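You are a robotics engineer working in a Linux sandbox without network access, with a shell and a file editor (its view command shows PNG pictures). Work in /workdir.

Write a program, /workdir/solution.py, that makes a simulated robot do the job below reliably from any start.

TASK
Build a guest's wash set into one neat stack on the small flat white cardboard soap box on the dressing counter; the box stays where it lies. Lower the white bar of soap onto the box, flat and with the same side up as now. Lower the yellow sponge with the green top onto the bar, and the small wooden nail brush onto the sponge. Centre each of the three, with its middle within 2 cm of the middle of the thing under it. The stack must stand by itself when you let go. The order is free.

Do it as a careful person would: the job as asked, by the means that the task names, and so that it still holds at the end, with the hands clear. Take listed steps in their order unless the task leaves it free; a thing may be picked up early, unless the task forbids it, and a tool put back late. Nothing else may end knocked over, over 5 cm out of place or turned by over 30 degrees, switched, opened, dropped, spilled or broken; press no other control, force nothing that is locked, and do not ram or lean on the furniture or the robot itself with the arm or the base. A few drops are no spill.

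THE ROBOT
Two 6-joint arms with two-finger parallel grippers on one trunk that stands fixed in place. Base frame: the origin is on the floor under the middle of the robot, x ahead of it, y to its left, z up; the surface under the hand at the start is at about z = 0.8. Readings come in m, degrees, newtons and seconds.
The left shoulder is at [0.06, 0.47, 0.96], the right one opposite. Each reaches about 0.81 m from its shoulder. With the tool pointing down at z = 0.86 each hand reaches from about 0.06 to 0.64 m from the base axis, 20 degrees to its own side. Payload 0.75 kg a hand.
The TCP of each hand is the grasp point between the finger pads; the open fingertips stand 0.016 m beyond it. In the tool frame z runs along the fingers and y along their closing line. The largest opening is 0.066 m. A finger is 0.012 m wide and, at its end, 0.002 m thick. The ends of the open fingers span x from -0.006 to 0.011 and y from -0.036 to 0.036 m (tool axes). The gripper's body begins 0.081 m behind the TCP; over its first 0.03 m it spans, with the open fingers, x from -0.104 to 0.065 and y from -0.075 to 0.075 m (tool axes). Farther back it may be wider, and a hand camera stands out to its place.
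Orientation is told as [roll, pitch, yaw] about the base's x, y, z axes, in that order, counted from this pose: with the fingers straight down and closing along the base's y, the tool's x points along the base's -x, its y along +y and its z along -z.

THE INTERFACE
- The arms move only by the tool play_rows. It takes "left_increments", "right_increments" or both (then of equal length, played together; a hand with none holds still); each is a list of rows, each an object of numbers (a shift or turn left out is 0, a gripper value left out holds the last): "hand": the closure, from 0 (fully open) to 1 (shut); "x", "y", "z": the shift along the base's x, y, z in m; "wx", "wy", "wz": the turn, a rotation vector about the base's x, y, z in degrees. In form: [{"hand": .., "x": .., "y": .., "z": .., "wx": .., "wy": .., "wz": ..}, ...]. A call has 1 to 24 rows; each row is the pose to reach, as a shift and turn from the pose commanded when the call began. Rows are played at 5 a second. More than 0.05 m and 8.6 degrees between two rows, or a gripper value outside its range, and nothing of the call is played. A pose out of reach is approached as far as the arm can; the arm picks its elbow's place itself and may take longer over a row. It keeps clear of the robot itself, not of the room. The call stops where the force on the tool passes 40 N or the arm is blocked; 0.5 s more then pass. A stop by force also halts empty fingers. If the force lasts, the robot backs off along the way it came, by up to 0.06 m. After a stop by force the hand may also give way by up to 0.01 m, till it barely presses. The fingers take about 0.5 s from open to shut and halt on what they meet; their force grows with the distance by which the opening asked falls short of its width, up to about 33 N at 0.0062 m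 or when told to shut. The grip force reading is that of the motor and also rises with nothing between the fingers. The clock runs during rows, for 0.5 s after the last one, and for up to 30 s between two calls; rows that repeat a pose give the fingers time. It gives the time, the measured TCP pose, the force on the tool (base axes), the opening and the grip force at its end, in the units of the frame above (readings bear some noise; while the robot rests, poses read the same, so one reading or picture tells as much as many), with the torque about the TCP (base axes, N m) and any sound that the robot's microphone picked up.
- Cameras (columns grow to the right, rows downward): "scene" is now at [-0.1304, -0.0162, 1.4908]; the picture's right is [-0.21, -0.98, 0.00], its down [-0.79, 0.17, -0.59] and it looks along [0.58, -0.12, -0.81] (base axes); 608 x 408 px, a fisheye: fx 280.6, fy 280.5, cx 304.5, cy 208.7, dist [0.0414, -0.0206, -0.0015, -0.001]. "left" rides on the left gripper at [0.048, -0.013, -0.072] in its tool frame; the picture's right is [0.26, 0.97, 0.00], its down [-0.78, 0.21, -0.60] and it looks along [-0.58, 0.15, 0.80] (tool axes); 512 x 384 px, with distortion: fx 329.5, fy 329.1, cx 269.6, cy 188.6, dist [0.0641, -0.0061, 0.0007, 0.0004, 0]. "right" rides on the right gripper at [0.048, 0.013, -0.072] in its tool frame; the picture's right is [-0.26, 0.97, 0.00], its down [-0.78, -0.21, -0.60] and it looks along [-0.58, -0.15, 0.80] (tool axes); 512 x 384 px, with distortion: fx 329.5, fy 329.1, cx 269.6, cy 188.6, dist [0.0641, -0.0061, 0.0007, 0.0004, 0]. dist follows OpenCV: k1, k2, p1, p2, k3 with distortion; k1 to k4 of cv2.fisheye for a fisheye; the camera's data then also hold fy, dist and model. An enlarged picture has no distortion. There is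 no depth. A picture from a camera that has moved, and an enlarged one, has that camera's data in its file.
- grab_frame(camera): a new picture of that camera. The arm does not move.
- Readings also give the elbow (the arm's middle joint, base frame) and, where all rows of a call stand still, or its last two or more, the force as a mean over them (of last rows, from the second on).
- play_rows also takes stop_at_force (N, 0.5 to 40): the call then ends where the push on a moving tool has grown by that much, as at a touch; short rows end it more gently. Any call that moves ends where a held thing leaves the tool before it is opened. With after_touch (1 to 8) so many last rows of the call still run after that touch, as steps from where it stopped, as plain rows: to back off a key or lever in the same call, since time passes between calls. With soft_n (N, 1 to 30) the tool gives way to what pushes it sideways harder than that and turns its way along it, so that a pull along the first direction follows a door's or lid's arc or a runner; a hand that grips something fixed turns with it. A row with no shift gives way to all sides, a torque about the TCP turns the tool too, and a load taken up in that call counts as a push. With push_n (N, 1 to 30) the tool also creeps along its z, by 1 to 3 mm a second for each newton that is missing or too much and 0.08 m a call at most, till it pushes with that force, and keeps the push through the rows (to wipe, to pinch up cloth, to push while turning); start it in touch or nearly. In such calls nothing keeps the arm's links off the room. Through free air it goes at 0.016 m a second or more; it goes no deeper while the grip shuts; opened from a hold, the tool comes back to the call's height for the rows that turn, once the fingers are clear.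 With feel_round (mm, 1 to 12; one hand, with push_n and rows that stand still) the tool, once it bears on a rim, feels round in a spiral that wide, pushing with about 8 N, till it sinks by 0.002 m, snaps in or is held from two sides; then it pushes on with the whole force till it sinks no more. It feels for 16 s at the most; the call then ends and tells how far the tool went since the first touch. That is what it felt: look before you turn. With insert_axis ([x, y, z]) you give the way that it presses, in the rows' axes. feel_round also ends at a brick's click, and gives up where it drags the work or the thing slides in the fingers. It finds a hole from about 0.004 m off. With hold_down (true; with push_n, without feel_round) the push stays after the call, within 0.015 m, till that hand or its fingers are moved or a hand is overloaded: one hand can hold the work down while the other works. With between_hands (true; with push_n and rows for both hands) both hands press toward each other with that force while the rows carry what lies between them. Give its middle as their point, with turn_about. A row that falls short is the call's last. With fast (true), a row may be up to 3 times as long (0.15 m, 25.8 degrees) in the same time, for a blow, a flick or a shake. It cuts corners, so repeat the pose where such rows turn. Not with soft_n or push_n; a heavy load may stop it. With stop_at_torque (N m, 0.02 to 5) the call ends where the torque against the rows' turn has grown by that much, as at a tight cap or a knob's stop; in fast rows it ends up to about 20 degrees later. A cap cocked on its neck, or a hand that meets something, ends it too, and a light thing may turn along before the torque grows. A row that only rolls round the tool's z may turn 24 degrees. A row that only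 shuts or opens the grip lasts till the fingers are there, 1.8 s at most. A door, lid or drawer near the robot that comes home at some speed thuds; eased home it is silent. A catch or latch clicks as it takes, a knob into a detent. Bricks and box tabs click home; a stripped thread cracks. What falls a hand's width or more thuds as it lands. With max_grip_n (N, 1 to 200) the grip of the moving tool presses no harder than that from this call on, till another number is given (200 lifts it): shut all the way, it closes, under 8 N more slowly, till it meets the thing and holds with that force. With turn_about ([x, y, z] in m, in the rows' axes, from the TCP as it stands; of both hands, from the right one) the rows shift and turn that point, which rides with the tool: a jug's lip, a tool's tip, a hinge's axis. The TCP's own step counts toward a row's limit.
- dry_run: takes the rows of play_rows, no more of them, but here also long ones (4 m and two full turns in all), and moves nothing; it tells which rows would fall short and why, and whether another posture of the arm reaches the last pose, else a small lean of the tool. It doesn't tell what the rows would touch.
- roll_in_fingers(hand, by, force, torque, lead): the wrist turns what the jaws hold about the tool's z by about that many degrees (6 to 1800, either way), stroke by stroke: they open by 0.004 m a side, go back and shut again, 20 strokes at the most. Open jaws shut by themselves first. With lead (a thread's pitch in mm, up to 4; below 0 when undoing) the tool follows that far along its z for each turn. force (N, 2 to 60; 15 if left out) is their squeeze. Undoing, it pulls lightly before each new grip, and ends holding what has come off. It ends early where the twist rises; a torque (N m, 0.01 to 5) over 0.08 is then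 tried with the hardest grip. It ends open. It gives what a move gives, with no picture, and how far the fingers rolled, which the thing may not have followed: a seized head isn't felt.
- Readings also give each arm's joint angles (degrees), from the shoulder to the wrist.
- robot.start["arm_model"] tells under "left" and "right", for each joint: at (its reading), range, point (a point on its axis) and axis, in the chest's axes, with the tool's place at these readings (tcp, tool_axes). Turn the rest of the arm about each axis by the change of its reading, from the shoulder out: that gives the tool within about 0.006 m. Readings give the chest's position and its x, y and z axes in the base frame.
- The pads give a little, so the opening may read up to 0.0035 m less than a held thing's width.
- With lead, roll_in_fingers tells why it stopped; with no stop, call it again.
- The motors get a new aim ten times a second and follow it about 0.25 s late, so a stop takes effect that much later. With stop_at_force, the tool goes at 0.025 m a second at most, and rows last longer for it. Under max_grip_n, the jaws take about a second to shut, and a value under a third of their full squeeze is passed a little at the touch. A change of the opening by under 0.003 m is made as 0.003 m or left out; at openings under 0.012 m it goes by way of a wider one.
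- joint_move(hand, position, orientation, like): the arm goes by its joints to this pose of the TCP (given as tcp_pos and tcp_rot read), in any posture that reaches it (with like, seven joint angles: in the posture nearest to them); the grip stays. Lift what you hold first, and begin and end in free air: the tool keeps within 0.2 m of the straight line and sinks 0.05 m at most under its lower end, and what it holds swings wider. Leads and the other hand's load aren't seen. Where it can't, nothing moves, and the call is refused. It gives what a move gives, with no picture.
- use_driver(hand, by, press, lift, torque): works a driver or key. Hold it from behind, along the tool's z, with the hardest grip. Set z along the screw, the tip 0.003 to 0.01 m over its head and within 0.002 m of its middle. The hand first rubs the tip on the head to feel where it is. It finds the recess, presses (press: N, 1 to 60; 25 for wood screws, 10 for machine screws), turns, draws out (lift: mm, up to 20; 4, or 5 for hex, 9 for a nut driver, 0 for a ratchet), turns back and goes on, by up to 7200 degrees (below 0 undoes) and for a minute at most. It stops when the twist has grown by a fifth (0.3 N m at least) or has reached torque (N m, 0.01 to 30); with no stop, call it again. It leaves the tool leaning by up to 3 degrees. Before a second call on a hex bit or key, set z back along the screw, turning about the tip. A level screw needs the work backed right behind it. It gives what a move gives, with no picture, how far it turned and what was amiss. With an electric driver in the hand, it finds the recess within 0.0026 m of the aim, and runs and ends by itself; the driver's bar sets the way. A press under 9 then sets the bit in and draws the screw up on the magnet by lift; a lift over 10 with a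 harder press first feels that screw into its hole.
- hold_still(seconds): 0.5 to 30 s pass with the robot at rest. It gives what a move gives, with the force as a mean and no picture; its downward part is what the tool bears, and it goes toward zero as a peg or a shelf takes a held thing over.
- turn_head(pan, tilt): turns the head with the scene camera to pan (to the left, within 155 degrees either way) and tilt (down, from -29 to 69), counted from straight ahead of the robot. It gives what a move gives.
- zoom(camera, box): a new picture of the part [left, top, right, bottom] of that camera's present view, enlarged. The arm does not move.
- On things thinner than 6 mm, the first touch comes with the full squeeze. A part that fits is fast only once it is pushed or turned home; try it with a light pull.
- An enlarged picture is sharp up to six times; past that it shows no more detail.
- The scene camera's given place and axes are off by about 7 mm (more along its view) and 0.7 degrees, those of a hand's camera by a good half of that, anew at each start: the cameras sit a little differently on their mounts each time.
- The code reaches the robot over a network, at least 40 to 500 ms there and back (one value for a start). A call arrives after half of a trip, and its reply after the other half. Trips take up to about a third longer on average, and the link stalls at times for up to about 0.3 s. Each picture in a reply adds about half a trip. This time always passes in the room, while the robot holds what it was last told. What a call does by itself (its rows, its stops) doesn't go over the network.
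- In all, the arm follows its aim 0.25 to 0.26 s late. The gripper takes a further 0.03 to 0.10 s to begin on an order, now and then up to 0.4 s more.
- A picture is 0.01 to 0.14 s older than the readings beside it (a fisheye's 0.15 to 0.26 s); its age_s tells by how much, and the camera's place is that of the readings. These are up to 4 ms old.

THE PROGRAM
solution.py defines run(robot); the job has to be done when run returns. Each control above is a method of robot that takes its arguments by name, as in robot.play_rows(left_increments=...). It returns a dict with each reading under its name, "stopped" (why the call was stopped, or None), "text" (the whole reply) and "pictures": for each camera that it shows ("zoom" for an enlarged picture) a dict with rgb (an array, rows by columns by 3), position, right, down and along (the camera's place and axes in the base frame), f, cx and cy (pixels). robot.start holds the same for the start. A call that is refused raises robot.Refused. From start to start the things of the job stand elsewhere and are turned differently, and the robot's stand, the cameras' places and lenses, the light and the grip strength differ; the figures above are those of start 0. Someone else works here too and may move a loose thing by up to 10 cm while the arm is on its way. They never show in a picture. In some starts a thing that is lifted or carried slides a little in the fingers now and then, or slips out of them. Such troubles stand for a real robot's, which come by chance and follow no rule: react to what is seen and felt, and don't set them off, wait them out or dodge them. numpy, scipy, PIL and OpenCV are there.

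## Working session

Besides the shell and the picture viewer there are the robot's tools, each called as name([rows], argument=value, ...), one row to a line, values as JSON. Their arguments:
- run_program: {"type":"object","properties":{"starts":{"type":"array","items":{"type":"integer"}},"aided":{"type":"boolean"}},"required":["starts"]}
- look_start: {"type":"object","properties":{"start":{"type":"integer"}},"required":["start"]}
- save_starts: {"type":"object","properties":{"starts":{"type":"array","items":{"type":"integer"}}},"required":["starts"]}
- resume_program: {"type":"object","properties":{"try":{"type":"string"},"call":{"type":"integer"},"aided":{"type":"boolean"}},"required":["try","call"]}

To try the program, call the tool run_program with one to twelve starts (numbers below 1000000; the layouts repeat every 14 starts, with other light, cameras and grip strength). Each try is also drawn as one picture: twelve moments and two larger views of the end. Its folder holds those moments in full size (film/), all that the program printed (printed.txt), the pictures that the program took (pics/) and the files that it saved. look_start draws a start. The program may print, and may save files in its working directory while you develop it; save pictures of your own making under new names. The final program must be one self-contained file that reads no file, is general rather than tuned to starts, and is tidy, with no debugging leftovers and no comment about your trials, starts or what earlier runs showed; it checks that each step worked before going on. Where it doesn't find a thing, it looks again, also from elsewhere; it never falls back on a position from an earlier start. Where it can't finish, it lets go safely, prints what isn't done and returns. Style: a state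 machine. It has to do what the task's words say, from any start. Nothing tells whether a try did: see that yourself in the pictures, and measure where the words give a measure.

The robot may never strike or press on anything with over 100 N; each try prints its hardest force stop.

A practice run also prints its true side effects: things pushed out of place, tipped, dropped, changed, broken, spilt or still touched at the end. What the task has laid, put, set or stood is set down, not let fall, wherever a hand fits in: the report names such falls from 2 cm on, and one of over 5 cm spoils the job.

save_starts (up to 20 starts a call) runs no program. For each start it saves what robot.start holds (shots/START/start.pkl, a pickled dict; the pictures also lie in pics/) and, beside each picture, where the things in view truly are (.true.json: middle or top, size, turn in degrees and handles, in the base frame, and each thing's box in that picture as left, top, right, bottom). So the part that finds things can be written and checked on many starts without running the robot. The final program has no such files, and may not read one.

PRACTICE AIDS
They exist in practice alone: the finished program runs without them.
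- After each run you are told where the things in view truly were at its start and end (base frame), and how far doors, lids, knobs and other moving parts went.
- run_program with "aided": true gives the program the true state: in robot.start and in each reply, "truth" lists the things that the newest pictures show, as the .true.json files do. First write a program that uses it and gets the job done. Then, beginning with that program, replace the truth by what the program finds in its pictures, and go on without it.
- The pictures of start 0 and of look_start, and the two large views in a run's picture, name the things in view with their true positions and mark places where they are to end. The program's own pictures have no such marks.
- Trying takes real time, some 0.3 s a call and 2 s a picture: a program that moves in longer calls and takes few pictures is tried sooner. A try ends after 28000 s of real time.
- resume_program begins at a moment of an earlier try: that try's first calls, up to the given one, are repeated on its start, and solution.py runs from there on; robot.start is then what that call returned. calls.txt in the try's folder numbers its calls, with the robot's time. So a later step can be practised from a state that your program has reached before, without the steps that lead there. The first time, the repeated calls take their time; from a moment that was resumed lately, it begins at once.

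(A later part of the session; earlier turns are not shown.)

View /workdir/v/a.png

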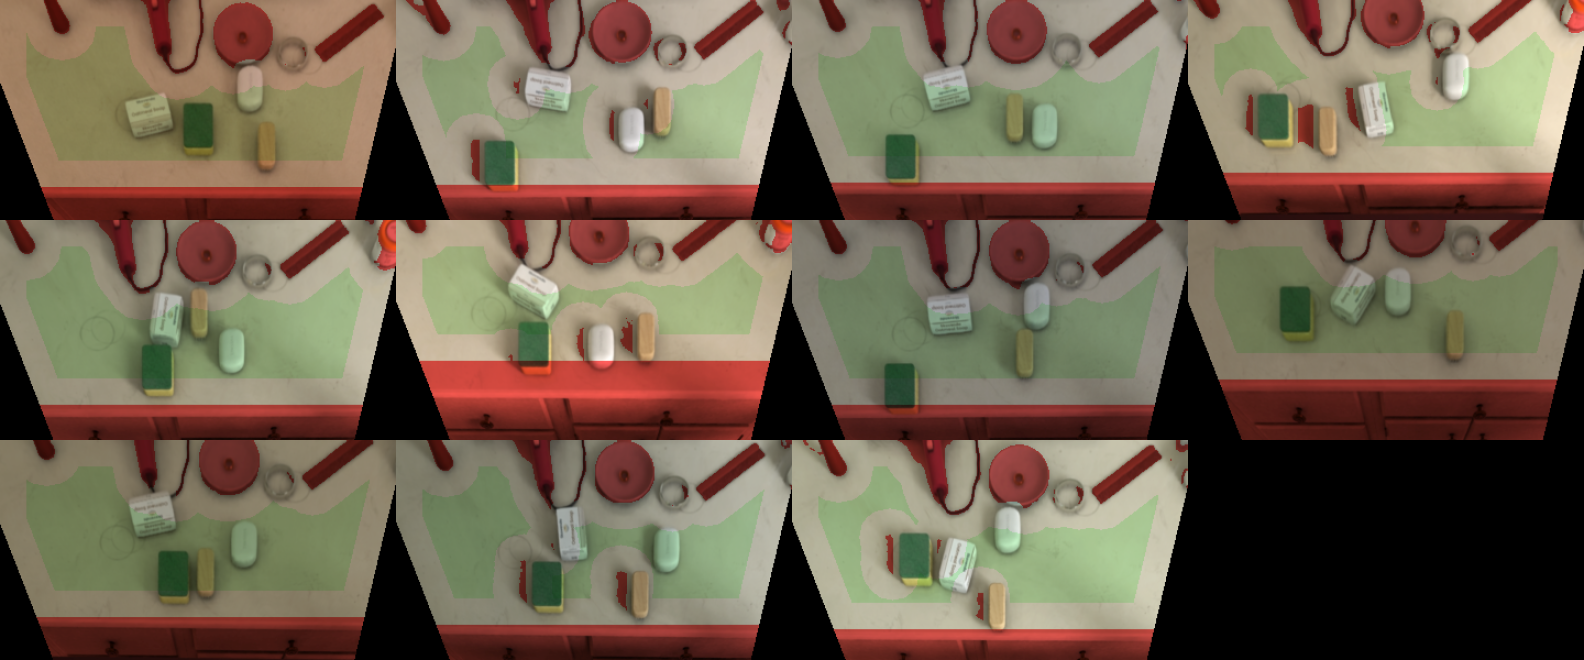

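```bash
cd /workdir && ls && cat src/p1_base.py src/p2_vision.py
```

```text
_all.py
col.py
data.py
dev.py
exp1.py
exp2.py
exp3.py
items.pkl
lib0.py
lib1.py
pics
runs
shots
solution.py
src
start0
t_finger.py
t_shape.py
t_shape2.py
t_survey.py
v
vw.py
"""Stack a bar of soap, a sponge and a nail brush on a soap box with two arms.

The head camera surveys the counter, a planner picks the next move (straight onto the stack, or by
way of a free spot where one arm cannot reach both ends), and the hand camera steers each grasp
and measures each target. A new survey after every move checks the outcome.
"""
from dataclasses import dataclass, replace
from itertools import product

import cv2
import numpy as np
from scipy.ndimage import gaussian_filter1d, map_coordinates, maximum_filter1d, minimum_filter1d
from scipy.spatial.transform import Rotation

COUNTER_Z = 0.8
LAYERS = ("box", "soap", "sponge", "brush")
UP = np.array([0.0, 0.0, 1.0])


# ---------------------------------------------------------------------------------- geometry

def turn(vector):
    """Rotation matrix of a rotation vector in degrees."""
    return cv2.Rodrigues(np.radians(np.asarray(vector, float)))[0]


def turn_vector(matrix):
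    return Rotation.from_matrix(matrix).as_rotvec(degrees=True)


def wrap(angle, period=360.0):
    return (angle + period / 2) % period - period / 2


def ramp(value, low, high):
    """0 at low, 1 at high, straight between."""
    return np.clip((value - low) / (high - low), 0.0, 1.0)


def rounded_solid(length, width, corner, profile):
    """Vertices of a convex solid: rounded rectangles at the (height, inset) pairs of profile."""
    vertices = []
    for (height, inset), quarter, step in product(profile, range(4), range(7)):
        radius = max(corner - inset, 0.0)
        angle, diagonal = np.radians(90 * quarter + 15 * step), np.radians(90 * quarter + 45)
        vertices.append([
            np.sign(np.cos(diagonal)) * (length / 2 - inset - radius) + radius * np.cos(angle),
            np.sign(np.sin(diagonal)) * (width / 2 - inset - radius) + radius * np.sin(angle),
            height])
    return np.array(vertices)


@dataclass(frozen=True)
class Shape:
    """A thing's size and outline; its frame lies in the middle of its underside, x lengthwise."""
    size: tuple
    colour: str
    vertices: np.ndarray


SHAPES = {
    "box": Shape((0.092, 0.062, 0.034), "carton", rounded_solid(
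        0.092, 0.061, 0.007, [(0.0, 0.0025), (0.004, 0.0), (0.031, 0.0), (0.034, 0.0025)])),
    "soap": Shape((0.087, 0.057, 0.030), "white", rounded_solid(
        0.088, 0.0565, 0.024, [(0.015 + 0.015 * np.sin(a), 0.011 * (1 - np.cos(a)))
                               for a in np.radians(np.arange(-90, 91, 15))])),
    "sponge": Shape((0.096, 0.066, 0.032), "sponge", rounded_solid(
        0.096, 0.0655, 0.0075, [(0.0, 0.0015), (0.003, 0.0), (0.029, 0.0), (0.032, 0.0015)])),
    "brush": Shape((0.095, 0.036, 0.034), "wood", rounded_solid(
        0.095, 0.036, 0.012, [(0.010, 0.0025), (0.014, 0.0), (0.030, 0.0), (0.034, 0.0025)])),
}


@dataclass(frozen=True)
class Spot:
    """Where a thing lies flat: the middle of its underside and its heading in degrees."""
    x: float
    y: float
    z: float
    yaw: float

    @property
    def point(self):
        return np.array([self.x, self.y, self.z])

    @property
    def frame(self):
        return turn(UP * self.yaw), self.point

    def moved(self, dx, dy, dyaw=0.0):
        return Spot(self.x + dx, self.y + dy, self.z, self.yaw + dyaw)

    def distance(self, other):
        return float(np.hypot(self.x - other.x, self.y - other.y))


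# ------------------------------------------------------------------------------------ vision

class View:
    """A picture with its camera, and maps of how well each pixel fits each thing's colour."""

    def __init__(self, picture, offset=np.zeros(3)):
        self.picture = picture
        self.position = np.asarray(picture["position"], float) + offset
        self.axes = np.array([picture[axis] for axis in ("right", "down", "along")], float)
        self.rgb = cv2.GaussianBlur(picture["rgb"].astype(np.float32), (0, 0), 0.9)
        self.height, self.width = self.rgb.shape[:2]
        self.hidden = np.zeros((self.height, self.width), np.uint8)
        self._classify()

    def _classify(self):
        """Colours count relative to the counter's, which takes out the light's cast."""
        log = np.log(self.rgb + 4)
        tones = np.dstack([log[..., 0] - log[..., 1], log[..., 2] - log[..., 1], log.mean(2)])
        samples = tones[::4, ::4].reshape(-1, 3)
        samples = samples[samples[:, 2] > np.percentile(samples[:, 2], 90) - 0.8]
        counter = np.median(samples, axis=0)
        for _ in range(3):
            near = np.linalg.norm(samples[:, :2] - counter[:2], axis=1)
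            counter = np.median(samples[near <= max(0.05, np.percentile(near, 30))], axis=0)
        red, blue, light = np.moveaxis(tones - counter, 2, 0)
        lit = ramp(light, -1.0, -0.7)
        white = ramp(blue - red, 0.04, 0.12) * ramp(red, -0.2, -0.14) * ramp(blue, 0.34, 0.26) * lit
        green = ramp(red, -0.2, -0.4) * ramp(blue, 0.0, -0.1)
        yellow = ramp(blue + red, -0.2, -0.4) * ramp(blue, -0.25, -0.4)
        wood = ramp(red - blue, 0.13, 0.27) * ramp(red, 0.03, 0.09) * ramp(red, 0.45, 0.35) * lit
        self.tones = red, blue, light
        self.maps = {
            "white": white,
            "sponge": np.maximum(green, yellow),
            "wood": wood * (1 - yellow),
            "dark": ramp(light, -0.8, -1.2) * (1 - green),
            "counter": ramp(np.hypot(red, blue), 0.1, 0.06) * ramp(light, -0.7, -0.5)}
        pixels_per_m = self.picture["f"] * abs(self.axes[2, 2]) / (self.position[2] - COUNTER_Z)
        lettering = cv2.getStructuringElement(cv2.MORPH_ELLIPSE, (int(0.005 * pixels_per_m) * 2 + 1,) * 2)
        self.maps["carton"] = cv2.morphologyEx(white, cv2.MORPH_CLOSE, lettering)
        ink = ramp(cv2.morphologyEx(light, cv2.MORPH_BLACKHAT, lettering), 0.1, 0.25)
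        self.maps["print"] = cv2.dilate(ink, lettering)

    def project(self, points):
        local = (points - self.position) @ self.axes.T
        flat = local[..., :2] / np.maximum(local[..., 2:], 0.005)
        radius = np.maximum(np.linalg.norm(flat, axis=-1, keepdims=True), 1e-9)
        picture = self.picture
        if picture.get("model") == "fisheye":
            angle = np.arctan(radius)
            flat = flat * angle * np.polyval([*picture["dist"][::-1], 1], angle ** 2) / radius
        elif picture.get("model") == "radial":
            k1, k2 = picture["dist"][:2]
            flat = flat * np.polyval([k2, k1, 1], np.minimum(radius, 1.5) ** 2)
        return flat * [picture["f"], picture.get("fy", picture["f"])] + [picture["cx"], picture["cy"]]

    def outline(self, vertices, frame, count=90):
        """Points of a convex solid, in its own frame, evenly spread along its outline."""
        pixels = self.project(vertices @ frame[0].T + frame[1])
        loop = cv2.convexHull(pixels.astype(np.float32), returnPoints=False).ravel()
        loop = np.append(loop, loop[0])
        arc = np.append(0, np.cumsum(np.linalg.norm(np.diff(vertices[loop], axis=0), axis=1)))
        steps = (np.arange(count) + 0.5) * arc[-1] / count
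        return np.column_stack([np.interp(steps, arc, vertices[loop, axis]) for axis in range(3)])

    def silhouette(self, vertices, frame):
        mask = np.zeros((self.height, self.width), np.uint8)
        hull = cv2.convexHull(self.project(vertices @ frame[0].T + frame[1]).astype(np.float32))
        return cv2.fillConvexPoly(mask, np.int32(hull * 8), 1, shift=3)

    def sample(self, image, pixels, outside=0.0):
        return map_coordinates(image, [pixels[..., 1], pixels[..., 0]], output=np.float32, order=1, cval=outside)


def find_edges(view, colour, pixels, blocked, span):
    """Seek along an outline's normals for a sharp edge with the colour inside and not outside.

    Gives the normals, the distance to the edge along each, its strength, and which were in sight.
    """
    tangents = np.roll(pixels, -1, axis=0) - np.roll(pixels, 1, axis=0)
    normals = tangents[:, ::-1] * [1, -1] / (np.linalg.norm(tangents, axis=1, keepdims=True) + 1e-9)
    normals *= np.sign(np.sum(normals * (pixels - pixels.mean(axis=0))))
    rim = int(np.clip(np.median(np.linalg.norm(np.diff(pixels, axis=0), axis=1)) * 1.5, 3, 14))
    steps = np.arange(-span - rim - 2, span + 6.01, 0.5)
    lines = pixels[:, None] + steps[:, None] * normals[:, None]
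    clear = view.sample(blocked, lines, outside=1.0) < 0.01
    usable = minimum_filter1d(clear, 13, axis=1) & (np.abs(steps) <= span)
    share = gaussian_filter1d(view.sample(view.maps[colour], lines), 2, axis=1)
    inside = maximum_filter1d(share, 2 * rim + 1, axis=1, origin=rim)
    gate = np.maximum(inside - np.roll(share, -6, axis=1), 0) * usable
    colours = np.stack([view.sample(view.rgb[..., channel], lines) for channel in range(3)])
    contrast = np.linalg.norm(gaussian_filter1d(np.log(colours + 30), 1.5, axis=2, order=1), axis=0)
    merit = gate * np.sqrt(contrast) * (1 - 0.4 * (steps / span) ** 2)
    best = np.argmax(merit, axis=1)
    strength = (gate * ramp(contrast, 0.003, 0.012))[np.arange(len(pixels)), best]
    peak = (contrast * (np.abs(steps - steps[best][:, None]) <= 2)) ** 4 + 1e-20
    return normals, peak @ steps / peak.sum(axis=1), strength, usable[:, np.argmin(np.abs(steps))]


def fit(view, shapes, frames_of, mean, information, spans, start=None, beside=None):
    """Move solids until their outlines lie on the picture's edges.

    frames_of turns the parameters into a frame for each solid; mean and information are the prior.
    beside holds further (shape, frame) pairs that only hide edges. Gives the parameters, their
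    information matrix and, for each solid, the shares of its outline in sight and confirmed.
    """
    values = np.array(mean if start is None else start, float)
    probes = np.diag(0.02 / np.sqrt(np.diag(information)))
    for span in spans:
        frames = frames_of(values)
        probed = [frames_of(values + probe) for probe in probes]
        solids = [(shapes[name], frames[name]) for name in frames] + list(beside or ())
        masks = [view.silhouette(shape.vertices, frame) for shape, frame in solids]
        rows, misses, weights, support = [], [], [], {}
        for name, (shape, frame) in zip(frames, solids):
            blocked = view.hidden.copy()
            for (other, other_frame), mask in zip(solids, masks):
                if other is not shape and conceals(view, other, other_frame, shape, frame):
                    blocked |= mask
            points = view.outline(shape.vertices, frame)
            pixels = view.project(points @ frame[0].T + frame[1])
            normals, miss, strength, in_sight = find_edges(view, shape.colour, pixels, blocked, span)
            shifts = [view.project(points @ p[name][0].T + p[name][1]) - pixels for p in probed]
            rows.append(np.einsum("knc,nc->nk", shifts, normals) / np.diag(probes))
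            misses.append(miss)
            weights.append(ramp(strength, 0.15, 0.5))
            confirmed = in_sight & (strength > 0.2) & (np.abs(miss) < 2.5)
            support[name] = Support(in_sight.mean(), confirmed.sum() / max(in_sight.sum(), 1))
        rows, misses, weights = np.vstack(rows), np.concatenate(misses), np.concatenate(weights)
        change, scale = np.zeros(len(values)), max(0.8, span / 4)
        for softness in (4, 2, 1, 1):
            trust = weights / (1 + ((misses - rows @ change) / (softness * scale)) ** 2) / (3 * scale) ** 2
            posterior = information + rows.T @ (rows * trust[:, None])
            change = np.linalg.solve(posterior, rows.T @ (trust * misses) + information @ (mean - values))
        values = values + change
    fit.rms = np.sqrt(np.sum(weights * np.minimum(misses ** 2, 4)) / max(weights.sum(), 1))
    return values, posterior, support


@dataclass(frozen=True)
class Support:
    in_sight: float
    confirmed: float


def conceals(view, shape, frame, other, other_frame):
    """Whether a solid hides another's outline, by being in front of it or of like colour."""
    if {shape.colour, other.colour} <= {"white", "carton"}:
        return True
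    if abs(frame[1][2] - other_frame[1][2]) > 0.02:
        return frame[1][2] > other_frame[1][2]
    return np.linalg.norm(frame[1] - view.position) < np.linalg.norm(other_frame[1] - view.position)
```

```bash
cd /workdir && cat src/p3_survey.py && cat dev.py vw.py data.py
```

```text
# ------------------------------------------------------------------------------------ survey

CELL = 0.0025
GRID_X = np.arange(0.2, 0.7, CELL)
GRID_Y = np.arange(-0.4, 0.5, CELL)


def from_above(view, image, z):
    """An image of a view, laid out on the level plane at z: rows along x, columns along y."""
    plane = np.stack(np.broadcast_arrays(GRID_X[:, None], GRID_Y[None, :], z), axis=-1)
    return view.sample(image, view.project(plane))


def regions(view, things):
    """The pixels in which each thing should show, given those in front of it."""
    order = sorted(things, key=lambda name: (round(things[name].z, 2), -things[name].x))
    labels = np.full((view.height, view.width), -1)
    for index, name in enumerate(order):
        labels[view.silhouette(SHAPES[name].vertices, things[name].frame) > 0] = index
    return {name: (labels == index) & (view.hidden == 0) for index, name in enumerate(order)}


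def colour_match(view, name, region):
    """How well a region has a thing's colour, from 0 to 1; lettering speaks against the soap."""
    if not region.any():
        return 0.0
    match = view.maps[SHAPES[name].colour][region].mean()
    return float(match - (inked(view, region) if name == "soap" else 0.0))


def inked(view, region):
    core = cv2.erode(region.astype(np.uint8), np.ones((int(np.sqrt(region.sum()) / 3) + 1,) * 2)) > 0
    return float(view.maps["print"][core].mean()) if core.any() else 0.0


def carried(group, origin, target):
    """A group of things after the rigid move that takes the spot origin to target."""
    rotation = turn(UP * (target.yaw - origin.yaw))
    return {name: Spot(*(rotation @ (spot.point - origin.point) + target.point), spot.yaw + target.yaw - origin.yaw)
            for name, spot in group.items()}


def candidates(view, group, count=3):
    """The likeliest places of a pile of things, by matching its outline all over the counter."""
    base = next(iter(group.values()))
    level = (COUNTER_Z + max(spot.z + SHAPES[name].size[2] for name, spot in group.items())) / 2
    ray = base.point - view.position
    maps = {name: from_above(view, view.maps[SHAPES[name].colour] * (1 - view.hidden), level) for name in group}
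    yaws = np.arange(0, 180 if len(group) == 1 else 360, 15) + base.yaw
    scores = []
    for yaw in yaws:
        labels = np.zeros((97, 97), np.uint8)
        for index, (name, spot) in enumerate(carried(group, base, Spot(0, 0, base.z, yaw)).items(), 1):
            points = SHAPES[name].vertices @ spot.frame[0].T + spot.point
            flat = (points + np.outer(level - points[:, 2], ray / ray[2]))[:, 1::-1] / CELL + 48
            cv2.fillConvexPoly(labels, np.int32(cv2.convexHull(flat.astype(np.float32)) * 8), index, shift=3)
        score = 0
        for index, name in enumerate(group, 1):
            inside = np.float32(labels == index)
            ring = cv2.dilate(inside, np.ones((7, 7))) * (labels == 0)
            score = score + cv2.filter2D(maps[name], -1, inside - 2 * ring, borderType=cv2.BORDER_CONSTANT)
        scores.append(score / np.count_nonzero(labels))
    best, turned = np.max(scores, axis=0), np.argmax(scores, axis=0)
    for _ in range(count):
        row, column = np.unravel_index(np.argmax(best), best.shape)
        if best[row, column] < 0.25:
            return
        yield carried(group, base, Spot(GRID_X[row], GRID_Y[column], base.z, yaws[turned[row, column]]))
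        cv2.circle(best, (int(column), int(row)), 16, 0, -1)


def refine(view, group, spans):
    """Fit a pile of things to a view, first as one body, then each by itself."""
    base = next(iter(group.values()))

    def together(values):
        return carried(group, base, base.moved(*values))

    def singly(values):
        return {name: spot.moved(*change) for (name, spot), change in zip(group.items(), values.reshape(-1, 3))}

    for spots_of, sigmas in ((together, [0.01, 0.01, 10]), (singly, [0.003, 0.003, 3] * len(group))):
        values, _, support = fit(view, SHAPES, lambda v: {name: spot.frame for name, spot in spots_of(v).items()},
                                 np.zeros(len(sigmas)), np.diag(np.power(sigmas, -2.0)), spans)
        group = spots_of(values)
    return group, support


def locate(view, group):
    """Find a pile of things (bottom first) on the counter; None where nothing fits."""
    best, best_quality = None, 0.55
    for guess in candidates(view, group):
        found, support = refine(view, guess, (8, 5, 3, 3))
        shown = regions(view, found)
        top = list(found)[-1]
        areas = [shown[name].sum() + 1 for name in found]
        match = np.average([colour_match(view, name, shown[name]) for name in found], weights=areas)
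        quality = (min(match, colour_match(view, top, shown[top])) + support[top].confirmed) / 2
        if top == "box":
            quality -= 0.5 * (1 - ramp(inked(view, shown[top]), 0.1, 0.4))
        locate.log.append((tuple(found), round(float(quality), 2), round(float(match), 2), round(float(support[top].confirmed), 2), round(inked(view, shown[top]), 2)))
        if quality > best_quality and support[top].in_sight > 0.3:
            best, best_quality = found, quality
    return best
locate.log = []


def rests_on(spot, name, below):
    """Whether a spot's middle is over the top of the named thing at the spot below."""
    local = (spot.point - below.point) @ below.frame[0]
    return bool(np.all(np.abs(local[:2]) < np.array(SHAPES[name].size[:2]) / 2))


def interpret(view, pile):
    """Where the four things are, given that the stack may be the expected pile or a lower part of it."""
    hidden, best, best_area = view.hidden, {}, 0.0
    for height in range(len(pile), 0, -1):
        view.hidden = hidden
        things = locate(view, {name: pile[name] for name in LAYERS[:height]})
        if things is None or not all(rests_on(things[upper], lower, things[lower])
                                     for lower, upper in zip(LAYERS, LAYERS[1:height])):
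            continue
        for name in LAYERS[height:]:
            view.hidden = hidden | np.any(list(regions(view, things).values()), axis=0) | view.hidden
            loose = locate(view, {name: Spot(0.42, 0.0, COUNTER_Z, 0.0)})
            if loose and not rests_on(loose[name], "box", things["box"]):
                things.update(loose)
        view.hidden = hidden
        area = sum(region.sum() * (2 * colour_match(view, name, region) - 1)
                   for name, region in regions(view, things).items())
        if (len(things), area) > (len(best), best_area):
            best, best_area = things, area
    view.hidden = hidden
    return best


def free_distance(view, things):
    """For each cell of the counter, how far it is to its edge or to anything but the four things."""
    light = from_above(view, view.tones[2], COUNTER_Z)
    bare = from_above(view, view.maps["counter"], COUNTER_Z) > 0.5
    covered = np.any(list(regions(view, things).values()), axis=0)
    covered = cv2.dilate(from_above(view, np.float32(covered), COUNTER_Z), np.ones((9, 9))) > 0
    free = bare | covered
    free[:front_edge(light, things) + 1] = False
    free = cv2.morphologyEx(free.astype(np.uint8), cv2.MORPH_OPEN, np.ones((3, 3)))
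    return cv2.distanceTransform(np.pad(free, 1), cv2.DIST_L2, 5)[1:-1, 1:-1] * CELL


def front_edge(light, things):
    """The grid row of the counter's front edge: the farthest long line before the nearest thing."""
    steps = np.abs(gaussian_filter1d(light, 1, axis=0, order=1))
    lines = np.median(maximum_filter1d(steps, 5, axis=0)[:, np.abs(GRID_Y) < 0.25], axis=1)
    lines[GRID_X > min(spot.x for spot in things.values())] = 0
    return int(np.flatnonzero(lines >= min(0.02, lines.max()))[-1])

import glob,os
_src=''.join(open(f).read() for f in sorted(glob.glob('/workdir/src/p*.py')))
open('/workdir/_all.py','w').write(_src)
from _all import *
import _all
from vw import *; from data import *
np.set_printoptions(suppress=True,linewidth=200,precision=2)
def draw(view,items,color=(255,0,0)):
    im=np.ascontiguousarray(view.picture['rgb']).copy()
    for verts,fr in items:
        px=view.project(view.outline(verts,fr,120)@fr[0].T+fr[1])
        for u,v in px:
            if 0<=u<view.width-2 and 0<=v<view.height-1: im[int(round(v)),int(round(u))]=color; im[int(round(v)),int(round(u))+1]=color
    return im
def rd(rep,side): return np.array(rep[side+'_tcp_pos']),Rotation.from_euler('xyz',rep[side+'_tcp_rot'],degrees=True).as_matrix()@np.diag([-1.,1,-1])
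import cv2,numpy as np,pickle
def sheet(ims,cols,path,gamma=0.7,scale=1.0):
    h=max(i.shape[0] for i in ims); w=max(i.shape[1] for i in ims)
    rows=(len(ims)+cols-1)//cols
    S=np.zeros((rows*h,cols*w,3),'u1')
    for k,i in enumerate(ims):
        if i.ndim==2: i=np.dstack([i]*3)
        S[k//cols*h:k//cols*h+i.shape[0],k%cols*w:k%cols*w+i.shape[1]]=i
    S=(255*(S/255)**gamma).astype('u1')
    if scale!=1: S=cv2.resize(S,None,fx=scale,fy=scale,interpolation=cv2.INTER_AREA)
    cv2.imwrite(path,S[...,::-1])
import pickle,glob
def load():
    D={}
    for f in ['runs/005_start3/out.pkl']+sorted(glob.glob('runs/006_start*/out.pkl')):
        D[int(f.split('start')[1].split('/')[0])]=pickle.load(open(f,'rb'))
    return D
```

```bash
cd /workdir && cat lib0.py lib1.py exp3.py && cat t_survey.py t_shape2.py t_finger.py
```

```text
import numpy as np, pickle, cv2
from scipy.spatial.transform import Rotation as Rot
R0=np.diag([-1.,1,-1])
def rpy(r,p,y): return Rot.from_euler('xyz',[r,p,y],degrees=True).as_matrix()@R0
def ik(side,p,R):
    s=1 if side=='right' else -1
    w=p-0.1997*R[:,2]-np.array([0.06,-0.47*s,0.96])
    a=np.arctan2(w[1],w[0]); r=np.hypot(w[0],w[1]); d=np.linalg.norm(w)
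    l1,l2=0.3059,0.3
    e=np.arccos(np.clip((d*d-l1*l1-l2*l2)/(2*l1*l2),-1,1))
    u=np.arctan2(r,w[2])-np.arctan2(l2*np.sin(e),l1+l2*np.cos(e))
    F=Rot.from_euler('ZY',[a,u+e]).as_matrix()
    b=Rot.from_matrix(F.T@R).as_euler('ZYZ')
    off=np.arctan2(.06,.3)
    return np.degrees([s*a,u-off,e+off,s*b[0],b[1],s*b[2]])
class Arm:
    def __init__(s,robot,side):
        s.r=robot; s.side=side; s.last=robot.start; s.log=[]
        s.p,s.R=s.read()
    def read(s,rep=None):
        rep=rep or s.last
        return np.array(rep[s.side+'_tcp_pos']), rpy(*rep[s.side+'_tcp_rot'])
    def go(s,p,R=None,hand=None,step=0.03,hold=1,tag='',**kw):
        p=np.array(p,float); R=s.R if R is None else R
        d=p-s.p; w=Rot.from_matrix(R@s.R.T).as_rotvec(degrees=True)
        n=int(max(1,np.ceil(np.linalg.norm(d)/step),np.ceil(np.linalg.norm(w)/8)))
        if n+hold>24:
            s.go(s.p+d/2,Rot.from_rotvec(w/2,degrees=True).as_matrix()@s.R,hand,step,0,tag,**kw)
            return s.go(p,R,hand,step,hold,tag,**kw)
        rows=[]
        for k in list(range(1,n+1))+[n]*hold:
            f=k/n; row=dict(zip('x y z wx wy wz'.split(),map(float,np.r_[d*f,w*f])))
            if hand is not None: row['hand']=hand
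            rows.append(row)
        rep=s.r.play_rows(**{s.side+'_increments':rows},**kw)
        s.last=rep; s.p=p; s.R=R
        q,Q=s.read()
        print(tag,s.side[0],'cmd',p.round(3),'err',((q-p)*1000).round(1),'jerr',(ik(s.side,q,Q)-ik(s.side,p,R)).round(2),'F',rep[s.side+'_ft_force'],'w',rep[s.side+'_gripper_width'],rep['stopped'] or '')
        s.log.append((tag,p,R,q,Q,rep))
        if rep['stopped']: s.p,s.R=q,Q
        return rep
import numpy as np, pickle, cv2
from scipy.spatial.transform import Rotation as Rot
R0=np.diag([-1.,1,-1])
def rpy(r,p,y): return Rot.from_euler('xyz',[r,p,y],degrees=True).as_matrix()@R0
def att(yaw,lean): return rpy(0,lean,yaw)
SH={'left':np.array([0.06,0.47,0.96]),'right':np.array([0.06,-0.47,0.96])}
def wrap(a,per=360): return (a+per/2)%per-per/2
def reach(side,p,yaw,lean): return np.linalg.norm(p-0.1997*att(yaw,lean)[:,2]-SH[side])
def unwrap(side,p,yaw,lean):
    w=p-0.1997*att(yaw,lean)[:,2]-SH[side]; a=np.degrees(np.arctan2(w[1],w[0])); return a+wrap(yaw-a)
class Arm:
    def __init__(s,robot,side):
        s.r=robot; s.side=side; s.last=robot.start
        s.p,s.R=s.read(); s.yaw=0; s.lean=0
    def read(s,rep=None):
        rep=rep or s.last
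        return np.array(rep[s.side+'_tcp_pos']), rpy(*rep[s.side+'_tcp_rot'])
    def play(s,poses,hand=None,**kw):
        while poses:
            rows=[]
            for p,R in poses[:18]:
                row=dict(zip('x y z wx wy wz'.split(),map(float,np.r_[p-s.p,Rot.from_matrix(R@s.R.T).as_rotvec(degrees=True)])))
                if hand is not None: row['hand']=hand
                rows.append(row)
            s.last=rep=s.r.play_rows(**{s.side+'_increments':rows},**kw)
            if rep['stopped']:
                print('STOP',rep['stopped']); s.p,s.R=s.read(); return False
            s.p,s.R=poses[len(rows)-1]; poses=poses[18:]
        return True
    def go(s,p,yaw=None,lean=None,hand=None,step=0.025,hold=1,**kw):
        p=np.array(p,float); yaw=s.yaw if yaw is None else yaw; lean=s.lean if lean is None else lean
        yaw=unwrap(s.side,p,yaw,lean)
        w0=s.p-0.2*att(s.yaw,s.lean)[:,2]; w1=p-0.2*att(yaw,lean)[:,2]
        n=int(max(1,np.ceil((np.linalg.norm(w1-w0)+0.1*np.radians(abs(yaw-s.yaw)))/step),np.ceil(np.hypot(yaw-s.yaw,lean-s.lean)/7.5)))
        poses=[]
        for f in np.r_[np.arange(1,n+1)/n,[1]*hold]:
            R=att(s.yaw+f*(yaw-s.yaw),s.lean+f*(lean-s.lean)); q=w0+f*(w1-w0)+0.2*R[:,2]; q[2]=s.p[2]+f*(p[2]-s.p[2]); poses.append((q,R))
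        ok=s.play(poses,hand,**kw)
        if ok: s.yaw,s.lean=yaw,lean
        else:
            y=np.degrees(np.arctan2(-s.R[0,1],s.R[1,1])); s.lean=np.degrees(np.arctan2(s.R[2,0],-s.R[2,2])); s.yaw=unwrap(s.side,s.p,y,s.lean)
        return ok
NAMES={'soap box':'box','bar of soap':'soap','sponge':'sponge','nail brush':'brush'}
def truth(rep,T):
    t=rep.get('truth') or []
    if isinstance(t,dict): t=t.get('things',sum([v.get('things',[]) if isinstance(v,dict) else v for v in t.values() if not isinstance(v,float)],[]))
    for o in t:
        if o['name'] in NAMES:
            if 'corners' in o:
                c=np.array(o['corners']); d=c[0]-c[3]; yaw=np.degrees(np.arctan2(d[1],d[0]))
            else: yaw=o['yaw']
            T[NAMES[o['name']]]=(np.array(o['centre']),yaw)
    return dict(T)
def run(robot):
    A={s:Arm(robot,s) for s in SH}; T={}; out=[]
    truth(robot.start,T)
    def keep(tag,rep,side=None):
        out.append(dict(tag=tag,pic=list(rep['pictures'].values())[0],truth=truth(rep,T),side=side,read=A[side].last if side else None))
    def park(s): 
        A[s].go(np.r_[A[s].p[:2],max(A[s].p[2],0.96)]); A[s].go([0.30,SH[s][1]*0.9,1.04],None,0)
    robot.turn_head(pan=4,tilt=48)
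    for s in A: park(s)
    keep('scene',robot.zoom(camera='scene',box=[185,130,425,290]))
    for s in A: keep('park',robot.grab_frame(camera=s),s)
    for name in ('box','soap','sponge','brush'):
        c,yaw=T[name]
        opts=[(max(0.565,reach(s,c+[0,0,0.07],yaw+f,l))+abs(l-20)*3e-4+(abs(wrap(unwrap(s,c,yaw+f,l)-np.degrees(np.arctan2(c[1]-SH[s][1],c[0]-SH[s][0]))))>160),s,yaw+f,l) for s in A for f in (0,180) for l in (0,10,20,30,35)]
        _,s,y,l=min(opts); a=A[s]
        a.go([c[0],c[1],0.96],y,l)
        for z in (0.93,0.89,0.865):
            a.go([c[0],c[1],z],y,l); keep(name,robot.grab_frame(camera=s),s)
        print(name,s,y,l,round(reach(s,a.p,y,l),3))
        park(s)
    keep('scene',robot.zoom(camera='scene',box=[185,130,425,290]))
    pickle.dump(out,open('out.pkl','wb'))
from dev import *
import time
D=load(); ims=[]
for k in D:
    for e in (D[k][0],):
        t=time.process_time(); v=View(e['pic']); locate.log.clear()
        T=interpret(v,{'box':Spot(.45,.1,.8,0)}); t=time.process_time()-t
        err={n:np.r_[(s.point-e['truth'][n][0])[:2]*1000,wrap(s.yaw-e['truth'][n][1],180)] for n,s in T.items()}
        m=np.mean(list(err.values()),0)
        fd=free_distance(v,T)
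        print(k,round(t,1),len(T),m.round(1),np.abs(np.array(list(err.values()))-m).max(0).round(1),'edge',GRID_X[front_edge(from_above(v,v.tones[2],.8),T)].round(3),' '.join(f'{n[0][:2]}{q}' for n,q,*_ in locate.log))
        im=np.dstack([from_above(v,v.rgb[...,c],.8) for c in range(3)]); im[fd==0]*=[1,.3,.3]; im[fd>.06]*=[.8,1,.8]; ims.append(im[::-1,::-1].astype('u1'))
print(locate.log)
sheet(ims,4,'v/a.png',0.8,1.1)
from dev import *
from scipy.optimize import least_squares
from scipy.sparse import lil_matrix
import sys
items=pickle.load(open('items.pkl','rb')); D=load()
def solid(n,q):
    q=np.array(q)/1000
    if n=='soap': return rounded_solid(q[0],q[1],q[2],[(0.015+0.015*np.sin(a),q[3]*(1-np.cos(a))) for a in np.radians(np.arange(-90,91,15))])
    if n=='box': return rounded_solid(q[0],q[1],q[2],[(0,q[3]),(0.004,0),(0.034-q[4],0),(0.034,q[3])])
    if n=='sponge': return rounded_solid(q[0],q[1],q[2],[(0,q[3]),(0.003,0),(0.029,0),(0.032,q[3])])
    if n=='brush': return rounded_solid(q[0],q[1],q[2],[(q[4],q[3]),(q[4]+.004,0),(0.030,0),(0.034,q[3])])
Q={'soap':[87,57,24,12],'box':[92,62,4,2,4],'sponge':[94,63,7,1.5],'brush':[95,36,12,3,11]}
ims=[]
for n,q in Q.items():
    q=np.array(q,float); q0=q.copy(); its=[]
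    for k,nn,pic,pos,hid,(F,p,_),x,s,p,R in items:
        if nn==n:
            v=View(pic,pos-pic['position']); v.hidden=hid
            its.append([v,(lambda x,F=F,p=p:(turn(x[3:]).T@F[0],p+turn(x[3:]).T@(F[1]-p-x[:3]))),x,np.array([.005]*3+[3]*3)])
    nh=len(its)
    for k in D:
        for e in (D[k][0],D[k][-1]):
            v=View(e['pic']); c,y=e['truth'][n]
            if e is D[k][-1] and np.abs(c-D[k][0]['truth'][n][0]).max()<.002: continue
            f=lambda x,c=c,y=y:Spot(c[0]+x[0],c[1]+x[1],.8+x[2],y+x[5]).frame
            sg=np.array([.015,.015,.004,1,1,2])
            x,_,sup=fit(v,SHAPES,lambda x:{n:f(x)},np.zeros(6),np.diag(sg**-2),(25,20,12,8,5,3))
            if sup[n].confirmed>.5: its.append([v,f,x,sg])
    for span in (6,4,3):
        obs=[]; V=solid(n,q)
        for v,f,x,sg in its:
            fr=f(x); px=v.project(v.outline(V,fr)@fr[0].T+fr[1]); nr,m,st,ok=find_edges(v,SHAPES[n].colour,px,v.hidden,span); obs.append((px+nr*m[:,None])[ok&(st>.3)])
        def res(z):
            V=solid(n,z[:len(q)]); out=[]
            for j,(v,f,_,sg) in enumerate(its):
                x=z[len(q)+6*j:][:6]; fr=f(x*sg); P=v.project(V@fr[0].T+fr[1]); P=P[cv2.convexHull(P.astype('f4'),returnPoints=False).ravel()]
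                E=np.roll(P,-1,0)-P; N=E[:,::-1]*[1,-1]/np.linalg.norm(E,axis=1)[:,None]
                out+=[((obs[j][:,None]-P)*N).sum(2).max(1)/1.0,x*0.5]
            return np.concatenate(out+[(z[:len(q)]-q0)/3])
        z=np.r_[q,np.ravel([i[2]/i[3] for i in its])]; S=lil_matrix((len(res(z)),len(z))); S[:,:len(q)]=1; r=0
        for j in range(len(its)): S[r:r+len(obs[j])+6,len(q)+6*j:len(q)+6*j+6]=1; r+=len(obs[j])+6
        sol=least_squares(res,z,loss='soft_l1',f_scale=.7,jac_sparsity=S,x_scale='jac',max_nfev=25,diff_step=1e-3)
        q=sol.x[:len(q)]
        for j,i in enumerate(its): i[2]=sol.x[len(q)+6*j:][:6]*i[3]
    X=np.array([i[2] for i in its[:nh]])
    print(n,q,'med res',np.median(np.abs(sol.fun)).round(2),'n obs',np.mean([len(o) for o in obs]).round(),'mean t',X.mean(0)[:3]*1000,'sd',X.std(0)[:3]*1000,X.std(0)[3:],'scene dz',np.mean([i[2][2] for i in its[nh:]])*1000)
    ims+=[draw(v,[(solid(n,q),f(x))])[:330,80:440] for v,f,x,_ in its[:nh][5::9][:3]]
    v,f,x,_=its[-1]; u,w=v.project(f(x)[1]+[0,0,.015]).astype(int); ims.append(cv2.resize(draw(v,[(solid(n,q),f(x))])[w-55:w+55,u-60:u+60],None,fx=3,fy=3,interpolation=0))
sheet(ims,4,'v/a.png',0.9,1.0)
from dev import *
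from scipy.optimize import least_squares
def finger(q,s,gap=0.0659):
    x0,x1,zt,sx0,sx1,sy,th=q; h=0.05; y=gap/2
    V=[[x,s*(y+t),zt] for x in (x0,x1) for t in (0,th)]+[[x,s*(y+t),zt-h] for x in (x0-sx0*h,x1+sx1*h) for t in (sy*h,0.02)]
    return np.array(V)
q0=np.array([-0.003,0.009,0.016,0.38,0.38,0.03,0.002])
items=[]
D=load()
for k in D:
    for e in D[k]:
        if e['tag']=='park': items.append((View(e['pic']),rd(e['read'],e['side']),e['side']))
for i in range(20):
    s=pickle.load(open(f'shots/{i}/start.pkl','rb'))
    if i not in D:
        for c in ('left','right'): items.append((View(s['pictures'][c]),rd(s,c),c))
print(np.std([(v.position-p)@R*[1,1 if c=='left' else -1,1] for v,(p,R),c in items],0)*1000)
T=np.zeros((len(items),3))
for span in (30,20,12,8,5,4,3,3):
    obs=[]
    for (v,(p,R),c),t in zip(items,T):
        for s in (1,-1):
            V=finger(q0,s); fr=(R,p+R@t); pts=v.outline(V,fr,150); px=v.project(pts@R.T+fr[1])
            n,m,st,ok=find_edges(v,'dark',px,v.hidden,span); ok&=(pts[:,2]>-0.012)&(st>0.4)
            obs.append((px+n*m[:,None])[ok])
    def res(x):
        q=x[:7]; out=[]
        for j,(v,(p,R),c) in enumerate(items):
            t=x[7+3*j:10+3*j]
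                P=v.project((finger(q,s)+t)@R.T+p); P=P[cv2.convexHull(P.astype('f4'),returnPoints=False).ravel()]
                E=np.roll(P,-1,0)-P; N=E[:,::-1]*[1,-1]/np.linalg.norm(E,axis=1)[:,None]
                out.append(((obs[2*j+i][:,None]-P)*N).sum(2).max(1)/2)
            out.append(t/0.003)
        out.append([(q[6]-0.002)/0.0005])
        return np.concatenate(out)
    from scipy.sparse import lil_matrix
    nres=len(res(np.r_[q0,T.ravel()])); S=lil_matrix((nres,7+T.size)); S[:,:7]=1; r=0
    for j in range(len(items)):
        m=len(obs[2*j])+len(obs[2*j+1])+3; S[r:r+m,7+3*j:10+3*j]=1; r+=m
    sol=least_squares(res,np.r_[q0,T.ravel()],loss='soft_l1',jac_sparsity=S,x_scale='jac',max_nfev=12)
    q0=sol.x[:7]; T=sol.x[7:].reshape(-1,3); print(span,np.round(q0*1000,1),np.median(np.abs(sol.fun))*2)
print(T.mean(0)*1000,T.std(0)*1000,np.abs(T).max(0)*1000)
sheet([draw(v,[(finger(q0,s),(R,p+R@t)) for s in (1,-1)]) for (v,(p,R),c),t in list(zip(items,T))[:6]],3,'v/a.png',0.6)
```

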